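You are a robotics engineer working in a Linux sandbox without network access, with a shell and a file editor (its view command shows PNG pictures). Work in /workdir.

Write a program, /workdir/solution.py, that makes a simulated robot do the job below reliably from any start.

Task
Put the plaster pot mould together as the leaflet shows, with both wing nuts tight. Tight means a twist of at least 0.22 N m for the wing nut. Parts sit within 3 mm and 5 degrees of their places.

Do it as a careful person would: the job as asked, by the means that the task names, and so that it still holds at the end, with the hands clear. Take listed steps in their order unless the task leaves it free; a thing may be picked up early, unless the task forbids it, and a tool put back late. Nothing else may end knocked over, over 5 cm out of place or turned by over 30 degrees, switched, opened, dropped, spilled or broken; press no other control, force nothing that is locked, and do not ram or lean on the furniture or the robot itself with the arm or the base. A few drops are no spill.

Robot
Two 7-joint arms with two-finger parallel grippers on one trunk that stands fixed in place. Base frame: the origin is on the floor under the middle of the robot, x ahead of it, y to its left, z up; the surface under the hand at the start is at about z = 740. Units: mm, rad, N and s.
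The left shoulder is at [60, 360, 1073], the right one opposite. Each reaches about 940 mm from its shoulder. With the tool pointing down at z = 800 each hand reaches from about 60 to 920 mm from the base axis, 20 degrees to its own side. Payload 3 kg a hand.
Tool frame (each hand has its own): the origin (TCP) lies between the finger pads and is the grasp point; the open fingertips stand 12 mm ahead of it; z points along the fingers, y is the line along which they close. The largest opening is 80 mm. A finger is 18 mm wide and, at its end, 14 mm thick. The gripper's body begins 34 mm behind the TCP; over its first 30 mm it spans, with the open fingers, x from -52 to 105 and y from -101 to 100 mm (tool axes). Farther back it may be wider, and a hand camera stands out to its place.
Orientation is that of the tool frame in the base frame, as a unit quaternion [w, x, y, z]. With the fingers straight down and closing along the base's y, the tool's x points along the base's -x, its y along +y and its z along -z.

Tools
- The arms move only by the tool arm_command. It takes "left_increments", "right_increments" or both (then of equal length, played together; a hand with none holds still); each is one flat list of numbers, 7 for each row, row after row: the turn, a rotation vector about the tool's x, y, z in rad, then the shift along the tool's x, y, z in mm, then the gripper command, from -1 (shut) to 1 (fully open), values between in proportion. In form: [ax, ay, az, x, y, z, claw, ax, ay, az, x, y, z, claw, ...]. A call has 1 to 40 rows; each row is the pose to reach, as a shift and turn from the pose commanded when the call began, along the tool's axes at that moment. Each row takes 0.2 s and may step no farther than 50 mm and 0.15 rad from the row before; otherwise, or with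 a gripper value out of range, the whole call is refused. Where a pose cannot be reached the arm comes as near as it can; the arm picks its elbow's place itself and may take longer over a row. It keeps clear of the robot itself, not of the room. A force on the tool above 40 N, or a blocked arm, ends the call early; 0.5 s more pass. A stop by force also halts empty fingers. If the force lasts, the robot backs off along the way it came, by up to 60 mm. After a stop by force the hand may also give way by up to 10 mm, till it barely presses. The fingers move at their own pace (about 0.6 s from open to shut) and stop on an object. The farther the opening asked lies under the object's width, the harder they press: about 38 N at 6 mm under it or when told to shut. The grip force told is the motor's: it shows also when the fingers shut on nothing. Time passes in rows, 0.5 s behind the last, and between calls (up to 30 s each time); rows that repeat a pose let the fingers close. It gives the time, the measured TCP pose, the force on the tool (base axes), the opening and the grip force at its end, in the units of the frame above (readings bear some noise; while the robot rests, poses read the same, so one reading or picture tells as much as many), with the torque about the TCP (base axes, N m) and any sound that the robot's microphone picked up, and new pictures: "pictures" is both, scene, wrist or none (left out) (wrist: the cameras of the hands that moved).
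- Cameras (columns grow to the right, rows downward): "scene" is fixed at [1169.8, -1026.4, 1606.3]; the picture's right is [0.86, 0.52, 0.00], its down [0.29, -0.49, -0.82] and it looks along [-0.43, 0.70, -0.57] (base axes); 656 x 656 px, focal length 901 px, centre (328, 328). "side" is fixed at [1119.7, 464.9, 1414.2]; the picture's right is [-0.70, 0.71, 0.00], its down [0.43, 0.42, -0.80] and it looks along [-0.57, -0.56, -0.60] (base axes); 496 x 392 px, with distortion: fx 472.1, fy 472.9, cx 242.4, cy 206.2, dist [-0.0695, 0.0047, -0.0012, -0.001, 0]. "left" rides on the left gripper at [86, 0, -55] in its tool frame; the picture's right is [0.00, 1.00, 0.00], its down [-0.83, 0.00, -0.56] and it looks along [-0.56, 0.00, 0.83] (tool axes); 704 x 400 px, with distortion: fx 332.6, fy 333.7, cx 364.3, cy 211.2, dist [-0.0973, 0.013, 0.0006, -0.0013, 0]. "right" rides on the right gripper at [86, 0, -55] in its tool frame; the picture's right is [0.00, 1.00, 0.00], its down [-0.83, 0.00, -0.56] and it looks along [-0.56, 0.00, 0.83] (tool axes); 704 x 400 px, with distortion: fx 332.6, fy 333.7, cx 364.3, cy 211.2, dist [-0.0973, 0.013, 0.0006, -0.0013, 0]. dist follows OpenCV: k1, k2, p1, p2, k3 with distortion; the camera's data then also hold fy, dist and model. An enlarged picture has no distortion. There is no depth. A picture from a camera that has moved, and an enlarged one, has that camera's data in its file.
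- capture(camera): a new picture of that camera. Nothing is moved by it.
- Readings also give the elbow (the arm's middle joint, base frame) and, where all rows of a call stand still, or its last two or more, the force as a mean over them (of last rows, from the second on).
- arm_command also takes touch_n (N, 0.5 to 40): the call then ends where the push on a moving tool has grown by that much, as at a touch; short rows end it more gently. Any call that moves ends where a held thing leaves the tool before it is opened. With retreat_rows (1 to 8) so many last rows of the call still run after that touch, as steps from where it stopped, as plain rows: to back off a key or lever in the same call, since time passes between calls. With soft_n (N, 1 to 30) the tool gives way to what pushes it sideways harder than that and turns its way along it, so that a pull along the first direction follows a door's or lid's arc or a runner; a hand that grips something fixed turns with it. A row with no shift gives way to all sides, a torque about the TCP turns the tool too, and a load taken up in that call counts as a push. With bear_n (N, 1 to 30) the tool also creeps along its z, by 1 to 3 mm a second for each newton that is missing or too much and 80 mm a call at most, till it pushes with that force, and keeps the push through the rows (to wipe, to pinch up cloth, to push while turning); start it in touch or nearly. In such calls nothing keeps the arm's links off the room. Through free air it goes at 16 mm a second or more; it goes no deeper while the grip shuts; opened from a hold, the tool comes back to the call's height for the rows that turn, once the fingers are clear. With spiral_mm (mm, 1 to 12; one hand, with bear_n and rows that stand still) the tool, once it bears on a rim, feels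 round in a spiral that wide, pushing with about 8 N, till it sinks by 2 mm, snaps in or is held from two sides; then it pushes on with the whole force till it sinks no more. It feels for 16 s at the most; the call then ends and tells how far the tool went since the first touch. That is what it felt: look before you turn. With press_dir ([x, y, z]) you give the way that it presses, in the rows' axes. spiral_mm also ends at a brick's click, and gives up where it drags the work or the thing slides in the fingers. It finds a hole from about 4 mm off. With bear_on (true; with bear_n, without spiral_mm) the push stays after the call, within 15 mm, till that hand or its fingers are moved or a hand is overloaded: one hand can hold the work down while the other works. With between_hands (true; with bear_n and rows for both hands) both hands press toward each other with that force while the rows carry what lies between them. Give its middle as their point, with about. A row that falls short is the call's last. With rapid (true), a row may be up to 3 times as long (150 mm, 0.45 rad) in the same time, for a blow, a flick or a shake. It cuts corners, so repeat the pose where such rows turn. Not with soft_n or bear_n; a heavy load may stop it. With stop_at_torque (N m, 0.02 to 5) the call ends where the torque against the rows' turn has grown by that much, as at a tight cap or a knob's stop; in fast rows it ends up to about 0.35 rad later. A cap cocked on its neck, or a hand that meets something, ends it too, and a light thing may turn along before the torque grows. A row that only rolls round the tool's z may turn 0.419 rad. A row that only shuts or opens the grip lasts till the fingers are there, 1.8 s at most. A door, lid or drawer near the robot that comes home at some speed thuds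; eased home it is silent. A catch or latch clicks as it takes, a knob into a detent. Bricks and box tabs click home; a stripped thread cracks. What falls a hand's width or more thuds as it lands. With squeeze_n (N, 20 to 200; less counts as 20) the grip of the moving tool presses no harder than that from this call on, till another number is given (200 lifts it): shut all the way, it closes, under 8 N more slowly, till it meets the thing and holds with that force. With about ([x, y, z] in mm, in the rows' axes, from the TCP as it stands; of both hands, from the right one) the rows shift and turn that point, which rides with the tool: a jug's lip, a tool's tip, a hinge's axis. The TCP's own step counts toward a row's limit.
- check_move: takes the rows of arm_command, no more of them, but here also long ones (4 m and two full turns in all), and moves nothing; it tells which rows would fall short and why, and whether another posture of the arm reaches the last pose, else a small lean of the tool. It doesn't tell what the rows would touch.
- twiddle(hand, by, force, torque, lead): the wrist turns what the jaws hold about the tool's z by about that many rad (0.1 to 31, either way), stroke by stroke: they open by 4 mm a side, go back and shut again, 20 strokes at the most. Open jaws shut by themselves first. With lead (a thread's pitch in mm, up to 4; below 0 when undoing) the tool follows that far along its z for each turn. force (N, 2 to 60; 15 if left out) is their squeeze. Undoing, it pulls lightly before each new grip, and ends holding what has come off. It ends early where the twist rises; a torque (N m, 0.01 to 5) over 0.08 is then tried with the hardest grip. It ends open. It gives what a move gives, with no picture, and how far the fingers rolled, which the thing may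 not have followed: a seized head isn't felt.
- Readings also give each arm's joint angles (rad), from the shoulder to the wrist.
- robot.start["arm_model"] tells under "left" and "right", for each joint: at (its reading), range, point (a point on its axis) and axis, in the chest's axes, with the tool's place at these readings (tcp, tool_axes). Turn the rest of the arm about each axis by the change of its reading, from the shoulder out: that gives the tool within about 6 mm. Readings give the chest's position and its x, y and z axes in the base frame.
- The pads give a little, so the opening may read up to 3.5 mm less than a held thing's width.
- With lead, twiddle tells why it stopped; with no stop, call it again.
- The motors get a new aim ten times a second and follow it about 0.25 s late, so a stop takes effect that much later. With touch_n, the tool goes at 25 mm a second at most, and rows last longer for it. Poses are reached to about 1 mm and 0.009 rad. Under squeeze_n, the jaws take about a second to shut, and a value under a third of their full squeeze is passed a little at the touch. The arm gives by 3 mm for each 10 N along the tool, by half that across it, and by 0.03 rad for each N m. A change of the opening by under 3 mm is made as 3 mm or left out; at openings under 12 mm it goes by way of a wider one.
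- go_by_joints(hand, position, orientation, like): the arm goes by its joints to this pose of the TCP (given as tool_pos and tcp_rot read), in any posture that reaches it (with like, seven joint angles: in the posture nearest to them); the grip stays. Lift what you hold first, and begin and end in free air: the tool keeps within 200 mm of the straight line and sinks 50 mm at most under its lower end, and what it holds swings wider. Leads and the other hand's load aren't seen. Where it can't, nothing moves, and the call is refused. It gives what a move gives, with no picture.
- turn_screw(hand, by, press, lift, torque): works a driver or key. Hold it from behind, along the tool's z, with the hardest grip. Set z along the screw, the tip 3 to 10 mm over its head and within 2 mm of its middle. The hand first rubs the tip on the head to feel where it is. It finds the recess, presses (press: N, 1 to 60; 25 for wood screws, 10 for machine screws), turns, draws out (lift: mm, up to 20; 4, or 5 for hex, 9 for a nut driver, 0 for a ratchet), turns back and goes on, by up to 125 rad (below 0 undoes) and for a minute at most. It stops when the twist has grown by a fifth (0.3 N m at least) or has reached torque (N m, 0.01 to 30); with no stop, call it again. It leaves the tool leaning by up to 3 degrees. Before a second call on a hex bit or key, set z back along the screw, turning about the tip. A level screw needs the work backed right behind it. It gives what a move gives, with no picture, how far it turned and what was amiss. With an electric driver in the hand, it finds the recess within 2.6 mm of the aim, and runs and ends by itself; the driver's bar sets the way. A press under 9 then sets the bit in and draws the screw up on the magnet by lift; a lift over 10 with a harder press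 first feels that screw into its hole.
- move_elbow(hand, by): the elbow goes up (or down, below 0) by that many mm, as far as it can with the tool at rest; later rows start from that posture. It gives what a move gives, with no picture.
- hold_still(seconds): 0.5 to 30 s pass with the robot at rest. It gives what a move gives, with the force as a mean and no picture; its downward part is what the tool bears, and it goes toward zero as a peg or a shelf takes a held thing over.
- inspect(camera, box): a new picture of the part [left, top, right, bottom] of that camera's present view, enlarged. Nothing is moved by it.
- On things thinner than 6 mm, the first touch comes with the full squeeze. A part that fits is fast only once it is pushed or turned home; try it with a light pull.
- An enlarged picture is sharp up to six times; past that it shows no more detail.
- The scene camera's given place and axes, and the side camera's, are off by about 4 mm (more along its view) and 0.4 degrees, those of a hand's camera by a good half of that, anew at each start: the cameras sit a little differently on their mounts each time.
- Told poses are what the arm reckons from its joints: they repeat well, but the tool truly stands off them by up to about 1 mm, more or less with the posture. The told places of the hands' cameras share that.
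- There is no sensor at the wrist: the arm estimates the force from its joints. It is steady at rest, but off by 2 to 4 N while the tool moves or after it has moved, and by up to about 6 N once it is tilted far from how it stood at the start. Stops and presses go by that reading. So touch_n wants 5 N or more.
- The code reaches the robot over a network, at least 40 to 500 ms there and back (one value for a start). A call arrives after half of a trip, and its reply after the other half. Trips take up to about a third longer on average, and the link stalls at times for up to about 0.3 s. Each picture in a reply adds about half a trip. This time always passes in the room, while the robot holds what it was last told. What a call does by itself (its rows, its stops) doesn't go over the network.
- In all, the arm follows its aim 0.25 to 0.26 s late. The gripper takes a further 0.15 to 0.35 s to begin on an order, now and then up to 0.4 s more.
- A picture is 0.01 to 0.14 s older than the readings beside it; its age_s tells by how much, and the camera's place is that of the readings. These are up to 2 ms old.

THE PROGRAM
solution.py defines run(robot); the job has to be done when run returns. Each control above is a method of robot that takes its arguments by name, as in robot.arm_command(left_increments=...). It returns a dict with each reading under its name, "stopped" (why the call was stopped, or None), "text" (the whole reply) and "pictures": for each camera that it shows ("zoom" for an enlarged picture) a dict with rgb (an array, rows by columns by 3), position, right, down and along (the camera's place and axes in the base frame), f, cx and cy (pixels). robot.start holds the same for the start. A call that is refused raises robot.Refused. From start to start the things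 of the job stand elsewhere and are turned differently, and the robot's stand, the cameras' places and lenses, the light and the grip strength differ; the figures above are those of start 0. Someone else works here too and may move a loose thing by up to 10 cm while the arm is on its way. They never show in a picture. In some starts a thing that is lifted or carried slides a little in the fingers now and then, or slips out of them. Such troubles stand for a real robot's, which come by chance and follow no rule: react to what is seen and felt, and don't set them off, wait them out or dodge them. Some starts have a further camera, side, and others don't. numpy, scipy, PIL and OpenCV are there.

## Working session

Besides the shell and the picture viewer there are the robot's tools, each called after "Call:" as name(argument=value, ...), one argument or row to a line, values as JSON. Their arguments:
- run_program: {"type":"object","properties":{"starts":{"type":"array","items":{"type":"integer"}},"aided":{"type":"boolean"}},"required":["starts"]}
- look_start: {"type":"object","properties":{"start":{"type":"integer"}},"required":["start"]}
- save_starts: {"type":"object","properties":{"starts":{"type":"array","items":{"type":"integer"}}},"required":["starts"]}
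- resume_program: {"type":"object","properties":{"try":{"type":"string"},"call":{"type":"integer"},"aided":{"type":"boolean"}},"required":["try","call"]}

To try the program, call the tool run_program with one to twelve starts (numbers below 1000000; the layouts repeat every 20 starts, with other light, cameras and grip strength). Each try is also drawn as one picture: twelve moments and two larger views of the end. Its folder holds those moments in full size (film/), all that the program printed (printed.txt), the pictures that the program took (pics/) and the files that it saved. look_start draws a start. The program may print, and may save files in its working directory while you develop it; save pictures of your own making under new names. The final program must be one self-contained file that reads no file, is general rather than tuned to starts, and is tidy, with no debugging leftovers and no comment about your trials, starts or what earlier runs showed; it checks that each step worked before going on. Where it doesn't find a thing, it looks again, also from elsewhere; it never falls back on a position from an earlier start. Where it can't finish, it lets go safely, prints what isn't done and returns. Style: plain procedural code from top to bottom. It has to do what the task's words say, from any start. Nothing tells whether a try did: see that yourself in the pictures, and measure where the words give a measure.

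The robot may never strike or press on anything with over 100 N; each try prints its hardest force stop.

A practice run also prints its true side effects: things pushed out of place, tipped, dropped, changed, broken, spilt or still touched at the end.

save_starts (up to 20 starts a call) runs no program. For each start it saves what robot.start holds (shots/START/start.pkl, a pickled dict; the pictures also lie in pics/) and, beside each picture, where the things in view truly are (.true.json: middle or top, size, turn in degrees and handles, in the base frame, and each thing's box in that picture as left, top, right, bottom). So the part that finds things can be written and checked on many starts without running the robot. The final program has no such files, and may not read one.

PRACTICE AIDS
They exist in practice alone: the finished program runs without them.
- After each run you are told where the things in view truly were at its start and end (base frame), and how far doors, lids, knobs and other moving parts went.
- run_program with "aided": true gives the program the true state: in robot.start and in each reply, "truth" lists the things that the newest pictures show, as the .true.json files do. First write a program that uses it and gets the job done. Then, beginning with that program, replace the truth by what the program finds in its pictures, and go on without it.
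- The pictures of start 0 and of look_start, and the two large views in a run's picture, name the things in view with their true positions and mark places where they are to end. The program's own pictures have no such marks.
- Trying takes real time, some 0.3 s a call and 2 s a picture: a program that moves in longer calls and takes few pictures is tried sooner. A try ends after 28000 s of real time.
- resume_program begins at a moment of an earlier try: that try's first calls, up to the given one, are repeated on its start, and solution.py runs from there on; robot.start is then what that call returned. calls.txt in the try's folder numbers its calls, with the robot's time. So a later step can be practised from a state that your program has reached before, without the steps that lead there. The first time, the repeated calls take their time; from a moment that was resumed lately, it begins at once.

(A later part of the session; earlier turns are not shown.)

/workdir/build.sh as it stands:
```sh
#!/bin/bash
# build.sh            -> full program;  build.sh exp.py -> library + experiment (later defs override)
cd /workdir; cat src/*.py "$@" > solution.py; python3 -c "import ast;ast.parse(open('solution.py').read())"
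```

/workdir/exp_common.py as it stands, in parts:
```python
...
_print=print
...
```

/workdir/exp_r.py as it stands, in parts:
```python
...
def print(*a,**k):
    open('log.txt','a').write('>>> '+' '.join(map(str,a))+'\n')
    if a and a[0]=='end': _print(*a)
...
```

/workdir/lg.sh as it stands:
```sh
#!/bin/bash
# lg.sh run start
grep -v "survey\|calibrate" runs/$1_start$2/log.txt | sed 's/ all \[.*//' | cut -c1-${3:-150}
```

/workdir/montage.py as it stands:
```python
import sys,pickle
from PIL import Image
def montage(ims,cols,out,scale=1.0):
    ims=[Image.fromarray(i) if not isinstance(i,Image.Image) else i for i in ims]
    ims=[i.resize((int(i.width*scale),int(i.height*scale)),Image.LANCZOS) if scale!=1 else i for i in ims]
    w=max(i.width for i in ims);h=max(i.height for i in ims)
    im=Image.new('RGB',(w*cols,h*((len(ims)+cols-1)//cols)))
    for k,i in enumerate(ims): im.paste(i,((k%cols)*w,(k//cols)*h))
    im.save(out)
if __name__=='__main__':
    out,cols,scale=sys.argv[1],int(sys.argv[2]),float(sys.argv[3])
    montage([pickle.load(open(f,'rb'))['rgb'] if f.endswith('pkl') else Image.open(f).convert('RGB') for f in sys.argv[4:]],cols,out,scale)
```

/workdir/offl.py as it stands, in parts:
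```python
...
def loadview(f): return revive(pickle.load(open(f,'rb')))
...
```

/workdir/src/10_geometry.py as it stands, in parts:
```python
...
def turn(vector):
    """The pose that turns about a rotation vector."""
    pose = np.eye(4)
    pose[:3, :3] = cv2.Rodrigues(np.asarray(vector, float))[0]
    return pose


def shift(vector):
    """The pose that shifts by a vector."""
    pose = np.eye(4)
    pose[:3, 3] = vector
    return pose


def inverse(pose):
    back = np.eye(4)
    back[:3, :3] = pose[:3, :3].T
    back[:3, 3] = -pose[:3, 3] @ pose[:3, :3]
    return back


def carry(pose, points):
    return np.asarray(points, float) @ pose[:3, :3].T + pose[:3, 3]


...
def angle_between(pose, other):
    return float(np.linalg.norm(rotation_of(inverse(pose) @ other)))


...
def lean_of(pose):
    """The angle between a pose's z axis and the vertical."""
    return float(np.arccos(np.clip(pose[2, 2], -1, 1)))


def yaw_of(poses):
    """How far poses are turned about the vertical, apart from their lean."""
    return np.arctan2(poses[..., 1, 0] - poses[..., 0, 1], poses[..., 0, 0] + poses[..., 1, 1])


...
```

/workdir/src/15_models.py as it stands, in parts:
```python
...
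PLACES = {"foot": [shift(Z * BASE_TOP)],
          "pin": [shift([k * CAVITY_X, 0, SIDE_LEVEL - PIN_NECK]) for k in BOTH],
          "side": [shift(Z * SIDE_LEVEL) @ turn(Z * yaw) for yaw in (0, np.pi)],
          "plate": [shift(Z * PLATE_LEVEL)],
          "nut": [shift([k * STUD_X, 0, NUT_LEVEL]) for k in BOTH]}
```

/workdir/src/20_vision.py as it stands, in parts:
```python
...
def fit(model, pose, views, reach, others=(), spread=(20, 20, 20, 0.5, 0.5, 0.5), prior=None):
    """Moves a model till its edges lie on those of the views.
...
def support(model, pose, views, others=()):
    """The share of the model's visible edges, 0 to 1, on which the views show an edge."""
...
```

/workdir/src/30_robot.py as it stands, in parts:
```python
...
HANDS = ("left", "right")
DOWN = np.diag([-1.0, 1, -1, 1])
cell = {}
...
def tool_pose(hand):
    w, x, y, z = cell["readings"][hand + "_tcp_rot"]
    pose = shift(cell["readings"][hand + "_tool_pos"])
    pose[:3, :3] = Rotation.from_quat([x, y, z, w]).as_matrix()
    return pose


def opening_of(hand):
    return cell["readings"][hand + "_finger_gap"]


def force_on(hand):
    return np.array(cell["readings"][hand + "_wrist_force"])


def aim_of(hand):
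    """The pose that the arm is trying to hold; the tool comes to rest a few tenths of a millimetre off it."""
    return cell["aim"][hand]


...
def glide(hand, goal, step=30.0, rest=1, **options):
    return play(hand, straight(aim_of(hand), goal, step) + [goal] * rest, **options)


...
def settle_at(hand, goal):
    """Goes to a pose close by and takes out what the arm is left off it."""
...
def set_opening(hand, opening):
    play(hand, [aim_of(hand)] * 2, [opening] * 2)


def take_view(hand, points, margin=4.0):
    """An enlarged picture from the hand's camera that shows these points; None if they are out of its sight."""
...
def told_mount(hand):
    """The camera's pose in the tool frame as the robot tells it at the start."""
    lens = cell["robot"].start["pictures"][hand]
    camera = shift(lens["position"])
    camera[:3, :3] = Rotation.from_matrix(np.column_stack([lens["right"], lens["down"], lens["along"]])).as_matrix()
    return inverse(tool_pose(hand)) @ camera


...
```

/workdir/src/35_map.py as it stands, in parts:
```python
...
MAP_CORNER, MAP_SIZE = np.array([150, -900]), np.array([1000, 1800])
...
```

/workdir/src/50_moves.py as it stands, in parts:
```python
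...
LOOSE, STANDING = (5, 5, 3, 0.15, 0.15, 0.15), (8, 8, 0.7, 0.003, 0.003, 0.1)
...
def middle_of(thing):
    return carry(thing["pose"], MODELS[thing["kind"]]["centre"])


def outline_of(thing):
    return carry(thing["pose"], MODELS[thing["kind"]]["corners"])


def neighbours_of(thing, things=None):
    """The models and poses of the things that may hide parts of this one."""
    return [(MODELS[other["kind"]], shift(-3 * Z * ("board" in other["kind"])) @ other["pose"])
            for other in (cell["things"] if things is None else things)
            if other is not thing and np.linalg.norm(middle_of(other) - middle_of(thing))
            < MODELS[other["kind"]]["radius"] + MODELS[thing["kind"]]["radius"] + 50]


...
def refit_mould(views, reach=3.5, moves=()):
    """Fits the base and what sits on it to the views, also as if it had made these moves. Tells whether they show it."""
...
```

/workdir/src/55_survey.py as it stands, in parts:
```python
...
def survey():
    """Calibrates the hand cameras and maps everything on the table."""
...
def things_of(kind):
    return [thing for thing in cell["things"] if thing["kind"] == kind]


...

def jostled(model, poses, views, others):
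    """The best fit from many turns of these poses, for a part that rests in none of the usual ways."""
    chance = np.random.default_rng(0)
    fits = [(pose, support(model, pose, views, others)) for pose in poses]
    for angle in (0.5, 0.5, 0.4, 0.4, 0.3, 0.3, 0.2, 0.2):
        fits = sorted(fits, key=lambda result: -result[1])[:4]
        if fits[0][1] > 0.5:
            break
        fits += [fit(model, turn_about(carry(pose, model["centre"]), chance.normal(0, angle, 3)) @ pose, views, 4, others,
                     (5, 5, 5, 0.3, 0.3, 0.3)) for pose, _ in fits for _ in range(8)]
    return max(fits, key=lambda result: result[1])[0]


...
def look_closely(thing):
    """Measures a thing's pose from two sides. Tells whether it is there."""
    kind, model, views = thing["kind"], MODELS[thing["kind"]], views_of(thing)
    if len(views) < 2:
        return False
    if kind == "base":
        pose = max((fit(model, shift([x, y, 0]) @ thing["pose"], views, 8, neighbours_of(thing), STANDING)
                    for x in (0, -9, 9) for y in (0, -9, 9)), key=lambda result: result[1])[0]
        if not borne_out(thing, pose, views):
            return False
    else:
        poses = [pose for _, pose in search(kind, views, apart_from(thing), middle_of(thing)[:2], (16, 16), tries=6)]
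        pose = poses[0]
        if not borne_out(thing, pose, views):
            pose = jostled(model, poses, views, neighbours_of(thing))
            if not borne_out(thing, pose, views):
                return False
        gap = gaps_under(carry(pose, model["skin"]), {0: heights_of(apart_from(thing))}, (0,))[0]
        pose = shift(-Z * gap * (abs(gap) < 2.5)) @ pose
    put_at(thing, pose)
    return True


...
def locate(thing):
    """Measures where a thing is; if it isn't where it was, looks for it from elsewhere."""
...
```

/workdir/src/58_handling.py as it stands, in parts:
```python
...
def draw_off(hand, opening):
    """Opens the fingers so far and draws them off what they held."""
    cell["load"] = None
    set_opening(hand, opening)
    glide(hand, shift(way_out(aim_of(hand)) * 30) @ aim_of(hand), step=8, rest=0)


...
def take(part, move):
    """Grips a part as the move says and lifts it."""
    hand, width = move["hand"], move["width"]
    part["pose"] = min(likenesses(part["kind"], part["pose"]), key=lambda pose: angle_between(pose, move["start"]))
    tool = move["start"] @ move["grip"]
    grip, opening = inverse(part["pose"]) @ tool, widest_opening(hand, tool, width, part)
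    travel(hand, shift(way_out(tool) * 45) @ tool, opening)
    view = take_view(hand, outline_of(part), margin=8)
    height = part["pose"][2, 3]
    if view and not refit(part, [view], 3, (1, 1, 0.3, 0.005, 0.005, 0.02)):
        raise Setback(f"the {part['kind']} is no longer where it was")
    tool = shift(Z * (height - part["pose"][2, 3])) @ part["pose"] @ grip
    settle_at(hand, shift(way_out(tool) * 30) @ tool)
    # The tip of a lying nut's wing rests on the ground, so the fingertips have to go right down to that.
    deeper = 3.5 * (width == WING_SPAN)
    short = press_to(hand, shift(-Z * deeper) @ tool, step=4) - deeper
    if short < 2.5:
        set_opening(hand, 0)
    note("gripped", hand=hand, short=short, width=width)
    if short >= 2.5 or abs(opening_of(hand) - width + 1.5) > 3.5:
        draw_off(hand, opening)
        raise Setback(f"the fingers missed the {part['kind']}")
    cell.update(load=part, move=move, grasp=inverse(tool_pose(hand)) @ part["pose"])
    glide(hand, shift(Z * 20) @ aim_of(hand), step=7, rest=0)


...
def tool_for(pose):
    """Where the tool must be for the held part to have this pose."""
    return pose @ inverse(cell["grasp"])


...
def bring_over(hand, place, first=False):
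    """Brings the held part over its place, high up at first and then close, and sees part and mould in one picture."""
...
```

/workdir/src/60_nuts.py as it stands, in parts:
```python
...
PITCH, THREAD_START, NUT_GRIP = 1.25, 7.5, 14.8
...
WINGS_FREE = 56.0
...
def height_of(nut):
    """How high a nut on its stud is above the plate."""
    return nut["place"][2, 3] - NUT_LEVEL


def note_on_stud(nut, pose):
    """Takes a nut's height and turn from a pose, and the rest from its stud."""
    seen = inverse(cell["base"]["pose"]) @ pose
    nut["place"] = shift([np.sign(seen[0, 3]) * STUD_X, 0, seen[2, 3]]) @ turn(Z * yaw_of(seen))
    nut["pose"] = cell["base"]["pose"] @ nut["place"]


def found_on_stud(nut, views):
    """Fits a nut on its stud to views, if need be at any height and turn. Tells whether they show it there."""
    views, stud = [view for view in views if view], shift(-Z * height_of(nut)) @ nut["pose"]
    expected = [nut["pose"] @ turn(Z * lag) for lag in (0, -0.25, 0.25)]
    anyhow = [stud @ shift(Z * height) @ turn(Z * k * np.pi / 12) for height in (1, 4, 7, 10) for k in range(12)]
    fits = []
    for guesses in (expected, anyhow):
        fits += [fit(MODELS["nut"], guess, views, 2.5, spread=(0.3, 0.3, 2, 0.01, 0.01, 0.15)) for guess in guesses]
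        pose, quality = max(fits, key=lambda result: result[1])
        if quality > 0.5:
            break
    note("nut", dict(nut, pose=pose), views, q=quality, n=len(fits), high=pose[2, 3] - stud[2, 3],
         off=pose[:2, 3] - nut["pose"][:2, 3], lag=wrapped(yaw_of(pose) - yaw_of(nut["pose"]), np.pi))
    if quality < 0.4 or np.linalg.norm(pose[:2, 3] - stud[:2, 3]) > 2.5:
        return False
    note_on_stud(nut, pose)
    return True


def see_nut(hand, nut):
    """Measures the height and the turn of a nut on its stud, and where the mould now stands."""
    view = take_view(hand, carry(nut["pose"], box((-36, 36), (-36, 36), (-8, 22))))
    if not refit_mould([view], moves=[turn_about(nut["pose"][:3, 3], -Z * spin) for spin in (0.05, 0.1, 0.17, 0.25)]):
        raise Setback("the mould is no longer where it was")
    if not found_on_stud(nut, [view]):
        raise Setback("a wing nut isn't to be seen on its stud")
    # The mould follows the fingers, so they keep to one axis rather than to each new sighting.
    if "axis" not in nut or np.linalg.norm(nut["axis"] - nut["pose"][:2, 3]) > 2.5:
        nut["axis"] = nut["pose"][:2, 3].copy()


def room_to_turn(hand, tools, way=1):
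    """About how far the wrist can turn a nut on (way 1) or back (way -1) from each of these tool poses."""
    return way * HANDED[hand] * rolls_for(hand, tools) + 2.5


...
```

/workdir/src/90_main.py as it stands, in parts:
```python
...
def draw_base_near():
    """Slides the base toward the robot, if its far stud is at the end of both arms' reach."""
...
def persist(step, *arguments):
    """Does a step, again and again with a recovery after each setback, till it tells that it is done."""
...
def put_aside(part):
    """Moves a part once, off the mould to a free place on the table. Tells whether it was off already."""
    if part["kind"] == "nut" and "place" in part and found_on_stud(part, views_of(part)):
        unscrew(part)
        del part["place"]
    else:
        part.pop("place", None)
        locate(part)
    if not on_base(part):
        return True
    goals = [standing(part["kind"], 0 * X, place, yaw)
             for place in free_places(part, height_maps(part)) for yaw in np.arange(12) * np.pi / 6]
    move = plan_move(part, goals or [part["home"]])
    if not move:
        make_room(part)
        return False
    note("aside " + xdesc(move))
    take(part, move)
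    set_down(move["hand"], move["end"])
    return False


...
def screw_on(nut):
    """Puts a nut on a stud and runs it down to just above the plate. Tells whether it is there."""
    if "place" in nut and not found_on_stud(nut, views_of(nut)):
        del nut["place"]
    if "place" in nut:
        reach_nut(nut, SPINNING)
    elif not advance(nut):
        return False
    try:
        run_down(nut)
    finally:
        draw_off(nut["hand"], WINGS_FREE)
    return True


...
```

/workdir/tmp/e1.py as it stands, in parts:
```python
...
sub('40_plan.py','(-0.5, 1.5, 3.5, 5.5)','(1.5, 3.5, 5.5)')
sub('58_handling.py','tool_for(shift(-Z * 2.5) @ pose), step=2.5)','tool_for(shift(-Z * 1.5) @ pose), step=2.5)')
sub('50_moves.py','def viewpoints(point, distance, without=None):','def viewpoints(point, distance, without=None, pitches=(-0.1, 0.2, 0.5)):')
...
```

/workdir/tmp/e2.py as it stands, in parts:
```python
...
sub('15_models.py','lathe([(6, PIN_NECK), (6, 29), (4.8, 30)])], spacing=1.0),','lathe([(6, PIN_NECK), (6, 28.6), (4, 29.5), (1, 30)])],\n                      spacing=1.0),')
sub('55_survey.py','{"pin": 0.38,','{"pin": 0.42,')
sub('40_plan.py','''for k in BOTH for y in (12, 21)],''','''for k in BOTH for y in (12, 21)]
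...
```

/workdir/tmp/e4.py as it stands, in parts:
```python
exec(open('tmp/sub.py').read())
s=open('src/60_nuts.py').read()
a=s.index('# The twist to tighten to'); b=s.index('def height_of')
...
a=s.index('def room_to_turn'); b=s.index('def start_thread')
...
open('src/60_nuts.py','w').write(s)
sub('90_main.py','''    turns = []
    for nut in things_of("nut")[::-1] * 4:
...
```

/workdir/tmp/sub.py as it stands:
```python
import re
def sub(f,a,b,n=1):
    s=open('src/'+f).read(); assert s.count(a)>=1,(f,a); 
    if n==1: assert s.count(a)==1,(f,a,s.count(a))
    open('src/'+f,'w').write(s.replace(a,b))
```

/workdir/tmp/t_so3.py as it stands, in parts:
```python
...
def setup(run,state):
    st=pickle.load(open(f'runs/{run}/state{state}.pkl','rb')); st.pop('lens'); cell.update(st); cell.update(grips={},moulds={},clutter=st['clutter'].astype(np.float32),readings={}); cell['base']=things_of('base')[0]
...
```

```bash
cd /workdir && ./lg.sh 047 48 150 | grep -n -A6 "checkpoint advance" | tail -9; f=$(./lg.sh 047 48 | grep -A2 "checkpoint advance" | tail -2 | cut -d' ' -f1); echo $f; python3 montage.py tmp/m.png 2 0.8 runs/047_start57/n355_*.jpg $(for n in $f; do ls runs/047_start48/n${n}_*.jpg; done | tail -2)
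```

```text
105-102 t412 mould base [700.76 30.24 739.02] yaw 19.5 lean 0.1 q 0.76 by [-1.49 0.25 -1.47]
--
477:461 t1646 checkpoint advance calls 757
478-462 t1655 close pin [686.57 32.46 781.2 ] yaw 124.9 lean 9.1 shown 0.08
479-463 t1655 close pin [670.4 26.92 784.84] yaw -107.5 lean 41.3 shown 0.11
480-464 t1679 candidate pin [ 815.4 -154.92 767.06] yaw -57.1 lean 90.6 merit 0.81
481-465 t1694 close pin [ 827.08 -167.51 761.33] yaw -2.5 lean 91.8 shown 0.13
482-466 t1694 close pin [ 825.76 -167.56 757.12] yaw -94.4 lean 89.8 shown 0.22
483-467 t1694 candidate pin [ 785.97 -145.22 747.92] yaw 27.7 lean 2.0 merit 0.66
462 463
```

View /workdir/tmp/m.png

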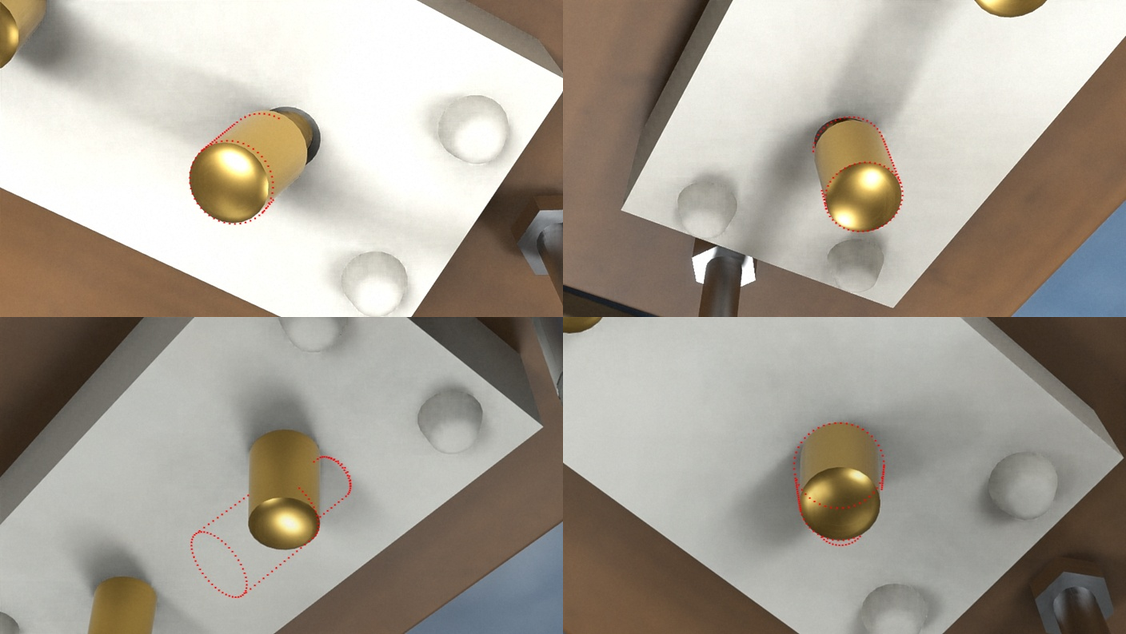

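```bash
cd /workdir && ./lg.sh 047 45 170 | grep -A12 "FAKE" ; ./lg.sh 047 50 170 | sed -n 1,50p
```

```text
>>> FAKE ALARM
323 t958 checkpoint put_aside calls 507
324 t967 nut nut [589.48 107.98 839.49] yaw 34.8 lean 0.2 q 0.39 n 51 high 0.01 off [-0.74 0.13] lag 0.01
325 t976 close nut [578.43 110.75 841.41] yaw 58.3 lean 2.5 shown 0.07
326 t976 close nut [569.99 101.04 850.96] yaw 61.3 lean 111.5 shown 0.14
327 t1004 candidate nut [699.08 195.36 746.18] yaw 1.3 lean 28.4 merit 0.73
328 t1018 close nut [713.04 201.03 754.41] yaw 20.5 lean 90.8 shown 0.08
329 t1018 close nut [690.03 199.23 750.06] yaw -170.2 lean 36.4 shown 0.08
330 t1018 candidate nut [671.54 191.7 744.86] yaw 26.5 lean 30.8 merit 0.71
331 t1036 close nut [657.78 197.11 747.44] yaw 33.2 lean 90.4 shown 0.11
332 t1036 close nut [663.07 194.74 739.51] yaw 113.6 lean 58.2 shown 0.11
333 t1036 candidate nut [717.38 194.71 745.86] yaw 4.5 lean 28.8 merit 0.69
334 t1036 candidate nut [655.68 196.54 746.5 ] yaw 13.5 lean 29.9 merit 0.67
   TRUE t87 base (707.0, 32.0, 794.0, 0) rel [ 1.2  0.3 54. ]
15 t91 close base [706.42 31.43 738.1 ] yaw -5.5 lean 0.2 shown 0.76
16 t105 stud p [627. 39.4 832.7] F [ 0.8 -0.4 1.6] Tz 0.11 gap 7.6 pull 27
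   TRUE t116 base (681.0, 38.0, 794.0, 0) rel [ 0.5  3.6 55.9]
17 t121 close base [680.52 38.14 738.9 ] yaw -2.8 lean 0.1 shown 0.78
18 t121 checkpoint advance calls 47
19 t131 close foot [832.49 355.84 745.86] yaw 79.2 lean 11.8 shown 0.87
20 t131 plan l w58 g[28. 0. 17.] pitch 22>22 roll -0.9>-1.9 FINAL [681. 38. 759.] lean 0
21 t137 refit foot [832.26 356.69 746.95] yaw 79.2 lean 11.9 q 0.86 by [-0.23 0.86 -0.79]
22 t144 gripped p [840.7 384.4 764.5] F [-2.1 -0.8 -0.4] Tz -0.08 gap 60.5 short 0.47 width 58
>>> Trying again: the fingers missed the foot.
23 t147 checkpoint advance calls 61
24 t156 close base [680.62 38.85 738.91] yaw -2.8 lean 0.2 shown 0.8
25 t165 close foot [832.85 355.82 746.33] yaw 79.0 lean 11.7 shown 0.86
26 t165 plan l w58 g[-28. 0. 17.] pitch 22>22 roll -0.9>-1.9 FINAL [681. 39. 759.] lean 0
27 t171 refit foot [833.21 356.62 746.85] yaw -101.1 lean 11.8 q 0.85 by [ 0.36 0.79 -0.82]
28 t177 gripped p [841.2 384.7 764.2] F [-1. 0.2 1.5] Tz -0.10 gap 60.5 short 0.61 width 58
>>> Trying again: the fingers missed the foot.
29 t180 checkpoint advance calls 78
30 t188 close base [680.14 39.01 738.8 ] yaw -2.8 lean 0.4 shown 0.8
31 t198 close foot [833.35 355.63 746.36] yaw 78.8 lean 11.5 shown 0.87
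32 t198 plan l w58 g[28. 0. 17.] pitch 22>22 roll -0.9>-1.9 FINAL [680. 39. 759.] lean 0
33 t203 refit foot [833.13 356.5 746.88] yaw 78.7 lean 11.7 q 0.85 by [-0.23 0.87 -0.69]
34 t210 gripped p [841.6 384.2 764.4] F [-1.3 0.5 0.3] Tz -0.06 gap 60.5 short 0.1 width 58
>>> Trying again: the fingers missed the foot.
35 t213 checkpoint advance calls 95
36 t221 close base [680.7 39.15 739.57] yaw -2.8 lean 0.5 shown 0.8
37 t231 close foot [833.51 355.43 746.05] yaw 78.5 lean 11.3 shown 0.86
38 t231 plan l w58 g[28. 0. 17.] pitch 22>22 roll -0.9>-1.9 FINAL [681. 39. 760.] lean 0
39 t236 refit foot [833.67 356.17 746.89] yaw 78.4 lean 11.5 q 0.86 by [ 0.16 0.74 -0.68]
40 t244 gripped p [842.9 383.8 764.5] F [-0.7 1.4 0.8] Tz -0.16 gap 60.5 short 0.38 width 58
>>> Trying again: the fingers missed the foot.
41 t247 checkpoint advance calls 114
42 t256 close base [680.53 39.09 740.51] yaw -2.8 lean 0.6 shown 0.8
43 t265 close foot [834.23 355.14 746.39] yaw 78.2 lean 11.2 shown 0.86
44 t265 plan l w58 g[44. 0. 17.] pitch 7>8 roll -1.0>1.2 FINAL [681. 39. 761.] lean 1
45 t270 refit foot [834.27 355.68 746.76] yaw 77.9 lean 11.2 q 0.87 by [ 0.05 0.55 -0.73]
46 t277 gripped p [846.7 398.7 764.4] F [-0.5 0.4 0.4] Tz -0.04 gap 60.1 short 0.57 width 58
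>>> Trying again: the fingers missed the foot.
47 t280 checkpoint advance calls 131
48 t288 close base [680.71 38.98 739.74] yaw -2.8 lean 0.5 shown 0.79
49 t298 close foot [834.88 354.49 746.04] yaw 77.5 lean 10.7 shown 0.86
50 t298 plan l w58 g[-44. 0. 17.] pitch 15>15 roll -1.0>1.2 FINAL [681. 39. 760.] lean 1
51 t303 refit foot [834.82 355.41 746.54] yaw -102.6 lean 11.0 q 0.87 by [-0.06 0.92 -0.77]
52 t309 gripped p [846.9 397.7 764.6] F [0.6 0.4 1.1] Tz -0.03 gap 60.5 short 0.59 width 58
>>> Trying again: the fingers missed the foot.
53 t312 checkpoint advance calls 148
54 t321 close base [680.76 39.37 739.36] yaw -2.8 lean 0.5 shown 0.8
55 t331 close foot [834.79 354.48 746.62] yaw 77.6 lean 10.9 shown 0.86
56 t331 plan l w58 g[-44. 0. 17.] pitch 15>15 roll -1.0>1.2 FINAL [681. 39. 759.] lean 1
```

```bash
cd /workdir && ./lg.sh 047 50 170 | sed -n 51,82p; python3 montage.py tmp/m.png 2 0.8 runs/047_start45/n324_*.jpg runs/047_start50/n019_*.jpg runs/047_start50/n021_*.jpg
```

```text
57 t336 refit foot [834.86 355.23 746.58] yaw -102.6 lean 11.1 q 0.87 by [ 0.08 0.75 -0.86]
58 t342 gripped p [847. 397.5 764.7] F [-0.7 0.3 0.6] Tz 0.05 gap 60.1 short 0.49 width 58
>>> Trying again: the fingers missed the foot.
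59 t345 checkpoint advance calls 165
60 t349 elbow p [ 726.7 66.4 1031.2] F [-1.5 -0.2 0.9] Tz -0.14 gap 78.1 drop 21.72 q [-0.12 0.68 0.79 1.41 -0.69 1.2 -1.84]
61 t351 raised p [ 726.5 65.9 1031.4] F [-0.2 -1.3 0.5] Tz 0.05 gap 78.1 q [ 0.16 0.57 0.38 1.43 -0.42 1.1 -1.97] s None
62 t355 close base [680.29 38.76 739.25] yaw -2.8 lean 0.5 shown 0.8
63 t365 close foot [834.93 354.81 746.21] yaw 76.9 lean 10.5 shown 0.85
64 t365 plan l w58 g[-28. 0. 21.] pitch 15>15 roll -1.0>1.2 FINAL [680. 39. 759.] lean 0
65 t370 refit foot [835.04 355.2 746.75] yaw -103.3 lean 10.7 q 0.87 by [ 0.11 0.39 -0.51]
66 t379 gripped p [844.3 381.6 767.7] F [ 0.9 0.8 -0.1] Tz 0.04 gap 59.8 short 0.28 width 58
   TRUE t385 foot (680.0, 38.0, 874.0, 1) rel [ -0.6   0.3 134.8]
67 t385 refit foot [680.03 38.62 859.1 ] yaw -3.1 lean 0.4 q 0.78 by [ 0.48 0.69 -0.49]
68 t385 mould base [680.7 38.19 739.29] yaw -2.9 lean 0.0 q 0.84 by [ 0.41 -0.57 0.04]
   TRUE t390 foot (681.0, 37.0, 788.0, 0) rel [ 0.3 -1.2 48.7]
69 t390 refit foot [680.51 37.73 772.97] yaw -3.1 lean 0.1 q 0.75 by [-0.06 -0.08 0.02]
70 t390 mould base [680.16 37.21 740.41] yaw -3.3 lean 0.2 q 0.67 by [-0.54 -0.98 1.13]
71 t393 touch p [652.9 38.2 783.5] F [-2.4 2.2 5.1] Tz 0.23 gap 59.8 off [0.35 1.19 0.72]
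   TRUE t403 foot (681.0, 38.0, 774.0, 0) rel [ 0.7  0.7 33.6]
72 t408 refit foot [680.61 38.98 759.4 ] yaw -3.2 lean 0.3 q 0.69 by [ 0.06 0.51 -1.73]
73 t408 mould base [680.6 38.65 739.34] yaw -3.1 lean 0.3 q 0.62 by [ 0.44 1.44 -1.08]
74 t408 sits foot [680.61 38.98 759.4 ] yaw -3.2 lean 0.3 off [-0.1 0.38 0.06] share 0.17
75 t408 checkpoint check_mould calls 197
76 t413 mould base [681.26 38.9 739.74] yaw -2.8 lean 0.2 q 0.76 by [0.66 0.25 0.41]
77 t413 close foot [681.25 38.85 759.74] yaw -2.8 lean 0.2 shown 0.75
78 t413 checkpoint advance calls 200
79 t422 close pin [689.42 373.11 748.1 ] yaw 163.3 lean 0.5 shown 0.59
80 t422 plan l w12 g[ 0. 0. 27.] pitch 0>0 roll 1.4>1.0 FINAL [657. 40. 770.] lean 0
81 t428 refit pin [689.24 372.91 748.57] yaw -142.1 lean 0.4 q 0.55 by [-0.18 -0.2 -0.2 ]
82 t434 gripped p [689.1 372.8 776.2] F [-0.8 -2. 1. ] Tz 0.05 gap 11.2 short 0.31 width 12
   TRUE t438 pin-1 (658.0, 40.0, 871.0, 0) rel [-23.2   0.3 131.3]
83 t438 refit pin [658.74 39.49 855.56] yaw 162.4 lean 0.3 q 0.57 by [ 0.52 -0.06 -0.02]
```

View /workdir/tmp/m.png

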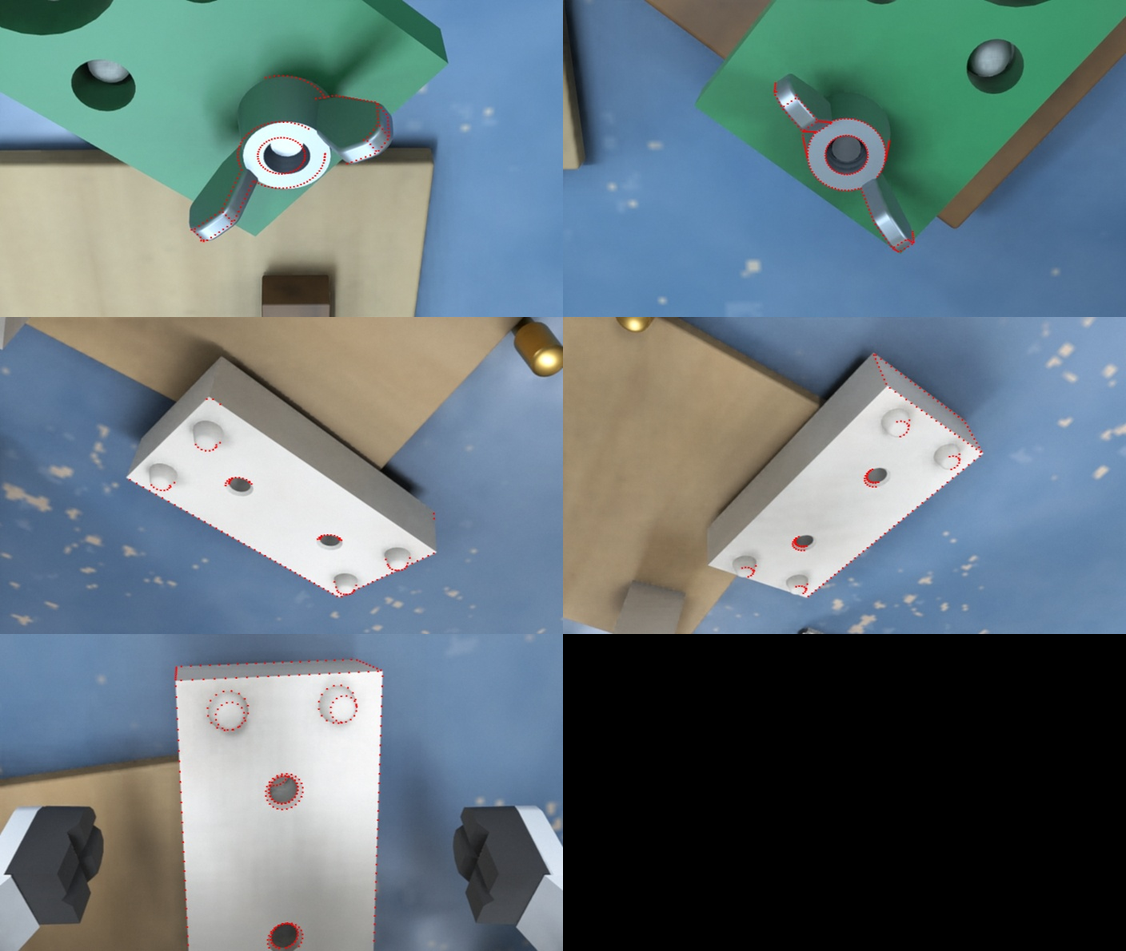

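```bash
cd /workdir && python3 - <<'EOF'
exec(open('tmp/sub.py').read())
sub('58_handling.py','if short >= 2.5 or abs(opening_of(hand) - width + 1.5) > 3.5:','if short >= 2.5 or not -5 < opening_of(hand) - width < 2 + width / 20:')
sub('55_survey.py','''def jostled(model, poses, views, others):
    """The best fit from many turns of these poses, for a part that rests in none of the usual ways."""
    chance = np.random.default_rng(0)
    fits = [(pose, support(model, pose, views, others)) for pose in poses]
''','''def perches_near(part):
    """Poses in which a part sits in a place on the base that is close by, or is caught askew in it."""
    places = [cell["base"]["pose"] @ place for place in PLACES[part["kind"]]]
    return [spin @ askew for place in places if np.linalg.norm((place - part["pose"])[:2, 3]) < 40
            for spin in spins_of(place, 7) for askew in (np.eye(4), shift(Z * 7) @ turn(X * 0.35))]


def jostled(model, poses, views, others):
    """The best fit from many turns of these poses, for a part that rests in none of the usual ways."""
    chance = np.random.default_rng(0)
    fits = [fit(model, pose, views, 3, others, LOOSE) for pose in poses]
''')
sub('55_survey.py','pose = jostled(model, poses, views, neighbours_of(thing))','pose = jostled(model, [*poses, thing["pose"], *perches_near(thing)], views, neighbours_of(thing))')
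sub('60_nuts.py','''def found_on_stud(nut, views):
    """Fits a nut on its stud to views, if need be at any height and turn. Tells whether they show it there."""
    views, stud = [view for view in views if view], shift(-Z * height_of(nut)) @ nut["pose"]
''','''def found_on_stud(nut, view):
    """Fits a nut on its stud to a view, if need be at any height and turn. Tells whether the view shows it there."""
    views, stud = [view] if view else [], shift(-Z * height_of(nut)) @ nut["pose"]
''')
sub('60_nuts.py','if not found_on_stud(nut, [view]):','if not found_on_stud(nut, view):')
sub('60_nuts.py','''def see_nut(hand, nut):''','''def is_on_stud(nut):
    """Looks whether a nut that was put on a stud is still there; if not, it counts as loose again."""
    if "place" in nut and not any(found_on_stud(nut, view) for view in views_of(nut)):
        del nut["place"]
    return "place" in nut


def see_nut(hand, nut):''')
sub('90_main.py','''    if part["kind"] == "nut" and "place" in part and found_on_stud(part, views_of(part)):
''','''    if part["kind"] == "nut" and is_on_stud(part):
''')
sub('90_main.py','''    if "place" in nut and not found_on_stud(nut, views_of(nut)):
        del nut["place"]
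    if "place" in nut:
''','''    if is_on_stud(nut):
''')
EOF
cat > tmp/t_perch.py <<'EOF'
exec(open('/workdir/tmp/t_so3.py').read().split("def shake")[0])
import os
for run,state,n,kind,near in (('047_start57','353','355','pin',(667,110)),('047_start48','461','463','pin',(680,25)),('047_start45','323','326','nut',(589,108))):
    os.chdir('/workdir'); setup(run,state); os.chdir('/workdir/tmp')
    views=[loadview(f) for f in sorted(glob.glob(f'/workdir/runs/{run}/n{n}_*{kind}.pkl'))]
    th=min(things_of(kind),key=lambda t:np.linalg.norm(middle_of(t)[:2]-near)); th.pop('place',None)
    views_of=lambda t:views
    t=time.time(); ok=look_closely(th); print(run,ok,middle_of(th),np.degrees(lean_of(th['pose'])),'%.1fs'%(time.time()-t)); print(open('log.txt').read().splitlines()[-1])
EOF
OMP_NUM_THREADS=1 python3 tmp/t_perch.py
```

```text
047_start57 True [668.05 115.09 790.34] 19.948406180392965 1.6s
354 t0 close pin [669.45 110.17 776.24] yaw -143.8 lean 19.9 shown 0.75
047_start48 True [678.19  22.52 783.3 ] 1.1452696015581818 1.6s
462 t0 close pin [678.28 22.23 768.31] yaw -177.0 lean 1.1 shown 0.76
047_start45 True [588.34 107.64 850.35] 2.0671375232384124 20.2s
324 t0 close nut [587.94 107.61 839.36] yaw 36.2 lean 2.1 shown 0.67
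```

```bash
cd /workdir && cat > exp_r2.py <<'EOF'


class Enough(Exception): pass
def xwatch(truth): cell['truth']=truth
_note=note
def note(what,thing=None,views=(),**kw):
    if not cell.get('quiet'): _note(what,thing,views,**kw)
def xbase(hand):
    view=take_view(hand,np.vstack([outline_of(cell['base']),carry(cell['base']['pose'],[[80,0,135],[-80,0,135]])]))
    refit_mould([view],2.5); refit_mould([view],1.0)
    cell['pins']=[t for t in cell['truth'] if t['name']=='drain pin']
    return cell['base']['pose'].copy(),view,sum(abs(t['centre'][2]-785)<.6 and t['tilt']<3 for t in cell['pins'])
def start_thread(hand, place):
    nut, spins = cell["load"], spins_of(place, 24)
    place = spins[np.abs(room_to_turn(hand, [tool_for(cell["base"]["pose"] @ spin) for spin in spins]) - 4.7).argmin()]
    bring_over(hand, place, first=True); cell['quiet']=True
    while True:
        cell['trial']=k=cell.get('trial',-1)+1
        if time.time()-cell['t0']>LIMIT: raise Enough()
        v='PQR'[k%3]
        for _ in range(2):
            bring_over(hand, place)
            if np.linalg.norm((nut["pose"] - cell["base"]["pose"] @ place)[:2, 3]) < 0.8: break
        if v=='Q': set_opening(hand,15.5)
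        there=cell['base']['pose']@place; inhand=cell['grasp'][2,3]
        settle_at(hand, tool_for(there @ shift(Z*3)))
        off0=(inverse(there)@nut['pose'])[:3,3]; g0=opening_of(hand)
        b0,_,p0=xbase(hand)
        glide(hand,tool_for(there@shift(-Z*.5)),step=5 if v=='R' else .5,rest=2)
        off=(inverse(there)@nut['pose'])[:3,3]; g1=opening_of(hand); F=force_on(hand)
        cell['load']=None; nut['hand']=hand
        b1,_,p1=xbase(hand)
        for o in (15.5,19,24)[v=='Q':]: set_opening(hand,o)
        b2,view,p2=xbase(hand)
        d=carry(inverse(b0)@b1,place[:3,3])-place[:3,3]; e=carry(inverse(b1)@b2,place[:3,3])-place[:3,3]
        stud=carry(b2,place[:3,3]); tn=[t for t in cell['truth'] if t['name']=='wing nut' and np.linalg.norm(np.array(t['centre'][:2])-stud[:2])<4]
        z=tn[0]['centre'][2] if tn else 0
        open('res.txt','a').write('%d %s off %.2f %.2f %.2f gap %.1f in %.1f d %.2f %.2f %.2f z %d pins %d %d %d e %.2f %.2f %.2f off0 %.2f %.2f %.2f gap1 %.1f Fz %.1f\n'%(k,v,*off,g0,inhand,*d,z,p0,p1,p2,*e,*off0,g1,F[2]))
        note_on_stud(nut, cell["base"]["pose"] @ place)
        if not 855<z<862 or p2==0:
            cell['quiet']=False; draw_off(hand,WINGS_FREE)
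            if z: nut['pose'][2,3]=z-11
            del nut['place']; return
        found_on_stud(nut,view)
        tools=[shift([*nut['pose'][:2,3],nut['pose'][2,3]+NUT_GRIP])@turn(Z*(yaw_of(nut['pose'])+q))@DOWN for q in (0,np.pi)]
        tool=min(tools,key=lambda t:angle_between(t,aim_of(hand)))
        glide(hand,tool,step=4); set_opening(hand,20); set_opening(hand,0)
        nut['pose']=shift([*tool_pose(hand)[:2,3],nut['pose'][2,3]])@turn(Z*yaw_of(tool_pose(hand)@DOWN))
        nut['pose']=min(spins_of(nut['pose'],2),key=lambda p:angle_between(p,cell['base']['pose']@place))
        del nut['place']; cell.update(load=nut,grasp=inverse(tool_pose(hand))@nut['pose'])
        cell['move']['grip']=inverse(cell['grasp'])
        glide(hand,shift(Z*7)@aim_of(hand),step=1,rest=0)
LIMIT=3000
def run(robot):
    cell.update(robot=robot, readings=dict(robot.start), opening={hand: 80 for hand in HANDS}, busy="right", load=None,
                things=[], grips={}, moulds={}, tint={}, clutter=np.full(MAP_SIZE, 1015, np.float32), headroom=16,tight=False,t0=time.time())
    cell.update(mount={hand: told_mount(hand) for hand in HANDS}, aim={hand: tool_pose(hand) for hand in HANDS})
    try:
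        survey(); locate(cell['base']); draw_base_near()
        persist(advance,things_of('foot')[0])
        nut=min(things_of('nut'),key=lambda n:lean_of(n['pose']))
        while True:
            for p in things_of('pin'):
                if 'place' not in p: persist(advance,p)
            persist(advance,nut)
            for t in cell['pins']:
                if not(abs(t['centre'][2]-785)<.6 and t['tilt']<3):
                    p=min([p for p in things_of('pin') if 'place' in p],key=lambda p:np.linalg.norm(middle_of(p)-t['centre']))
                    del p['place']; print('pin popped',t['centre'],t['tilt'])
    except (Unfinished,Setback,Enough) as e: print('end',e,cell.get('trial'))
def print(*a,**k):
    open('log.txt','a').write('>>> '+' '.join(map(str,a))+'\n')
    if a and a[0]=='end': _print(*a)
_cp=checkpoint
def checkpoint(step,args):
    if time.time()-cell['t0']>LIMIT: raise Enough()
    _cp(step,args)
EOF
./build.sh exp_common.py exp_r2.py
```

```text
(no output)
```

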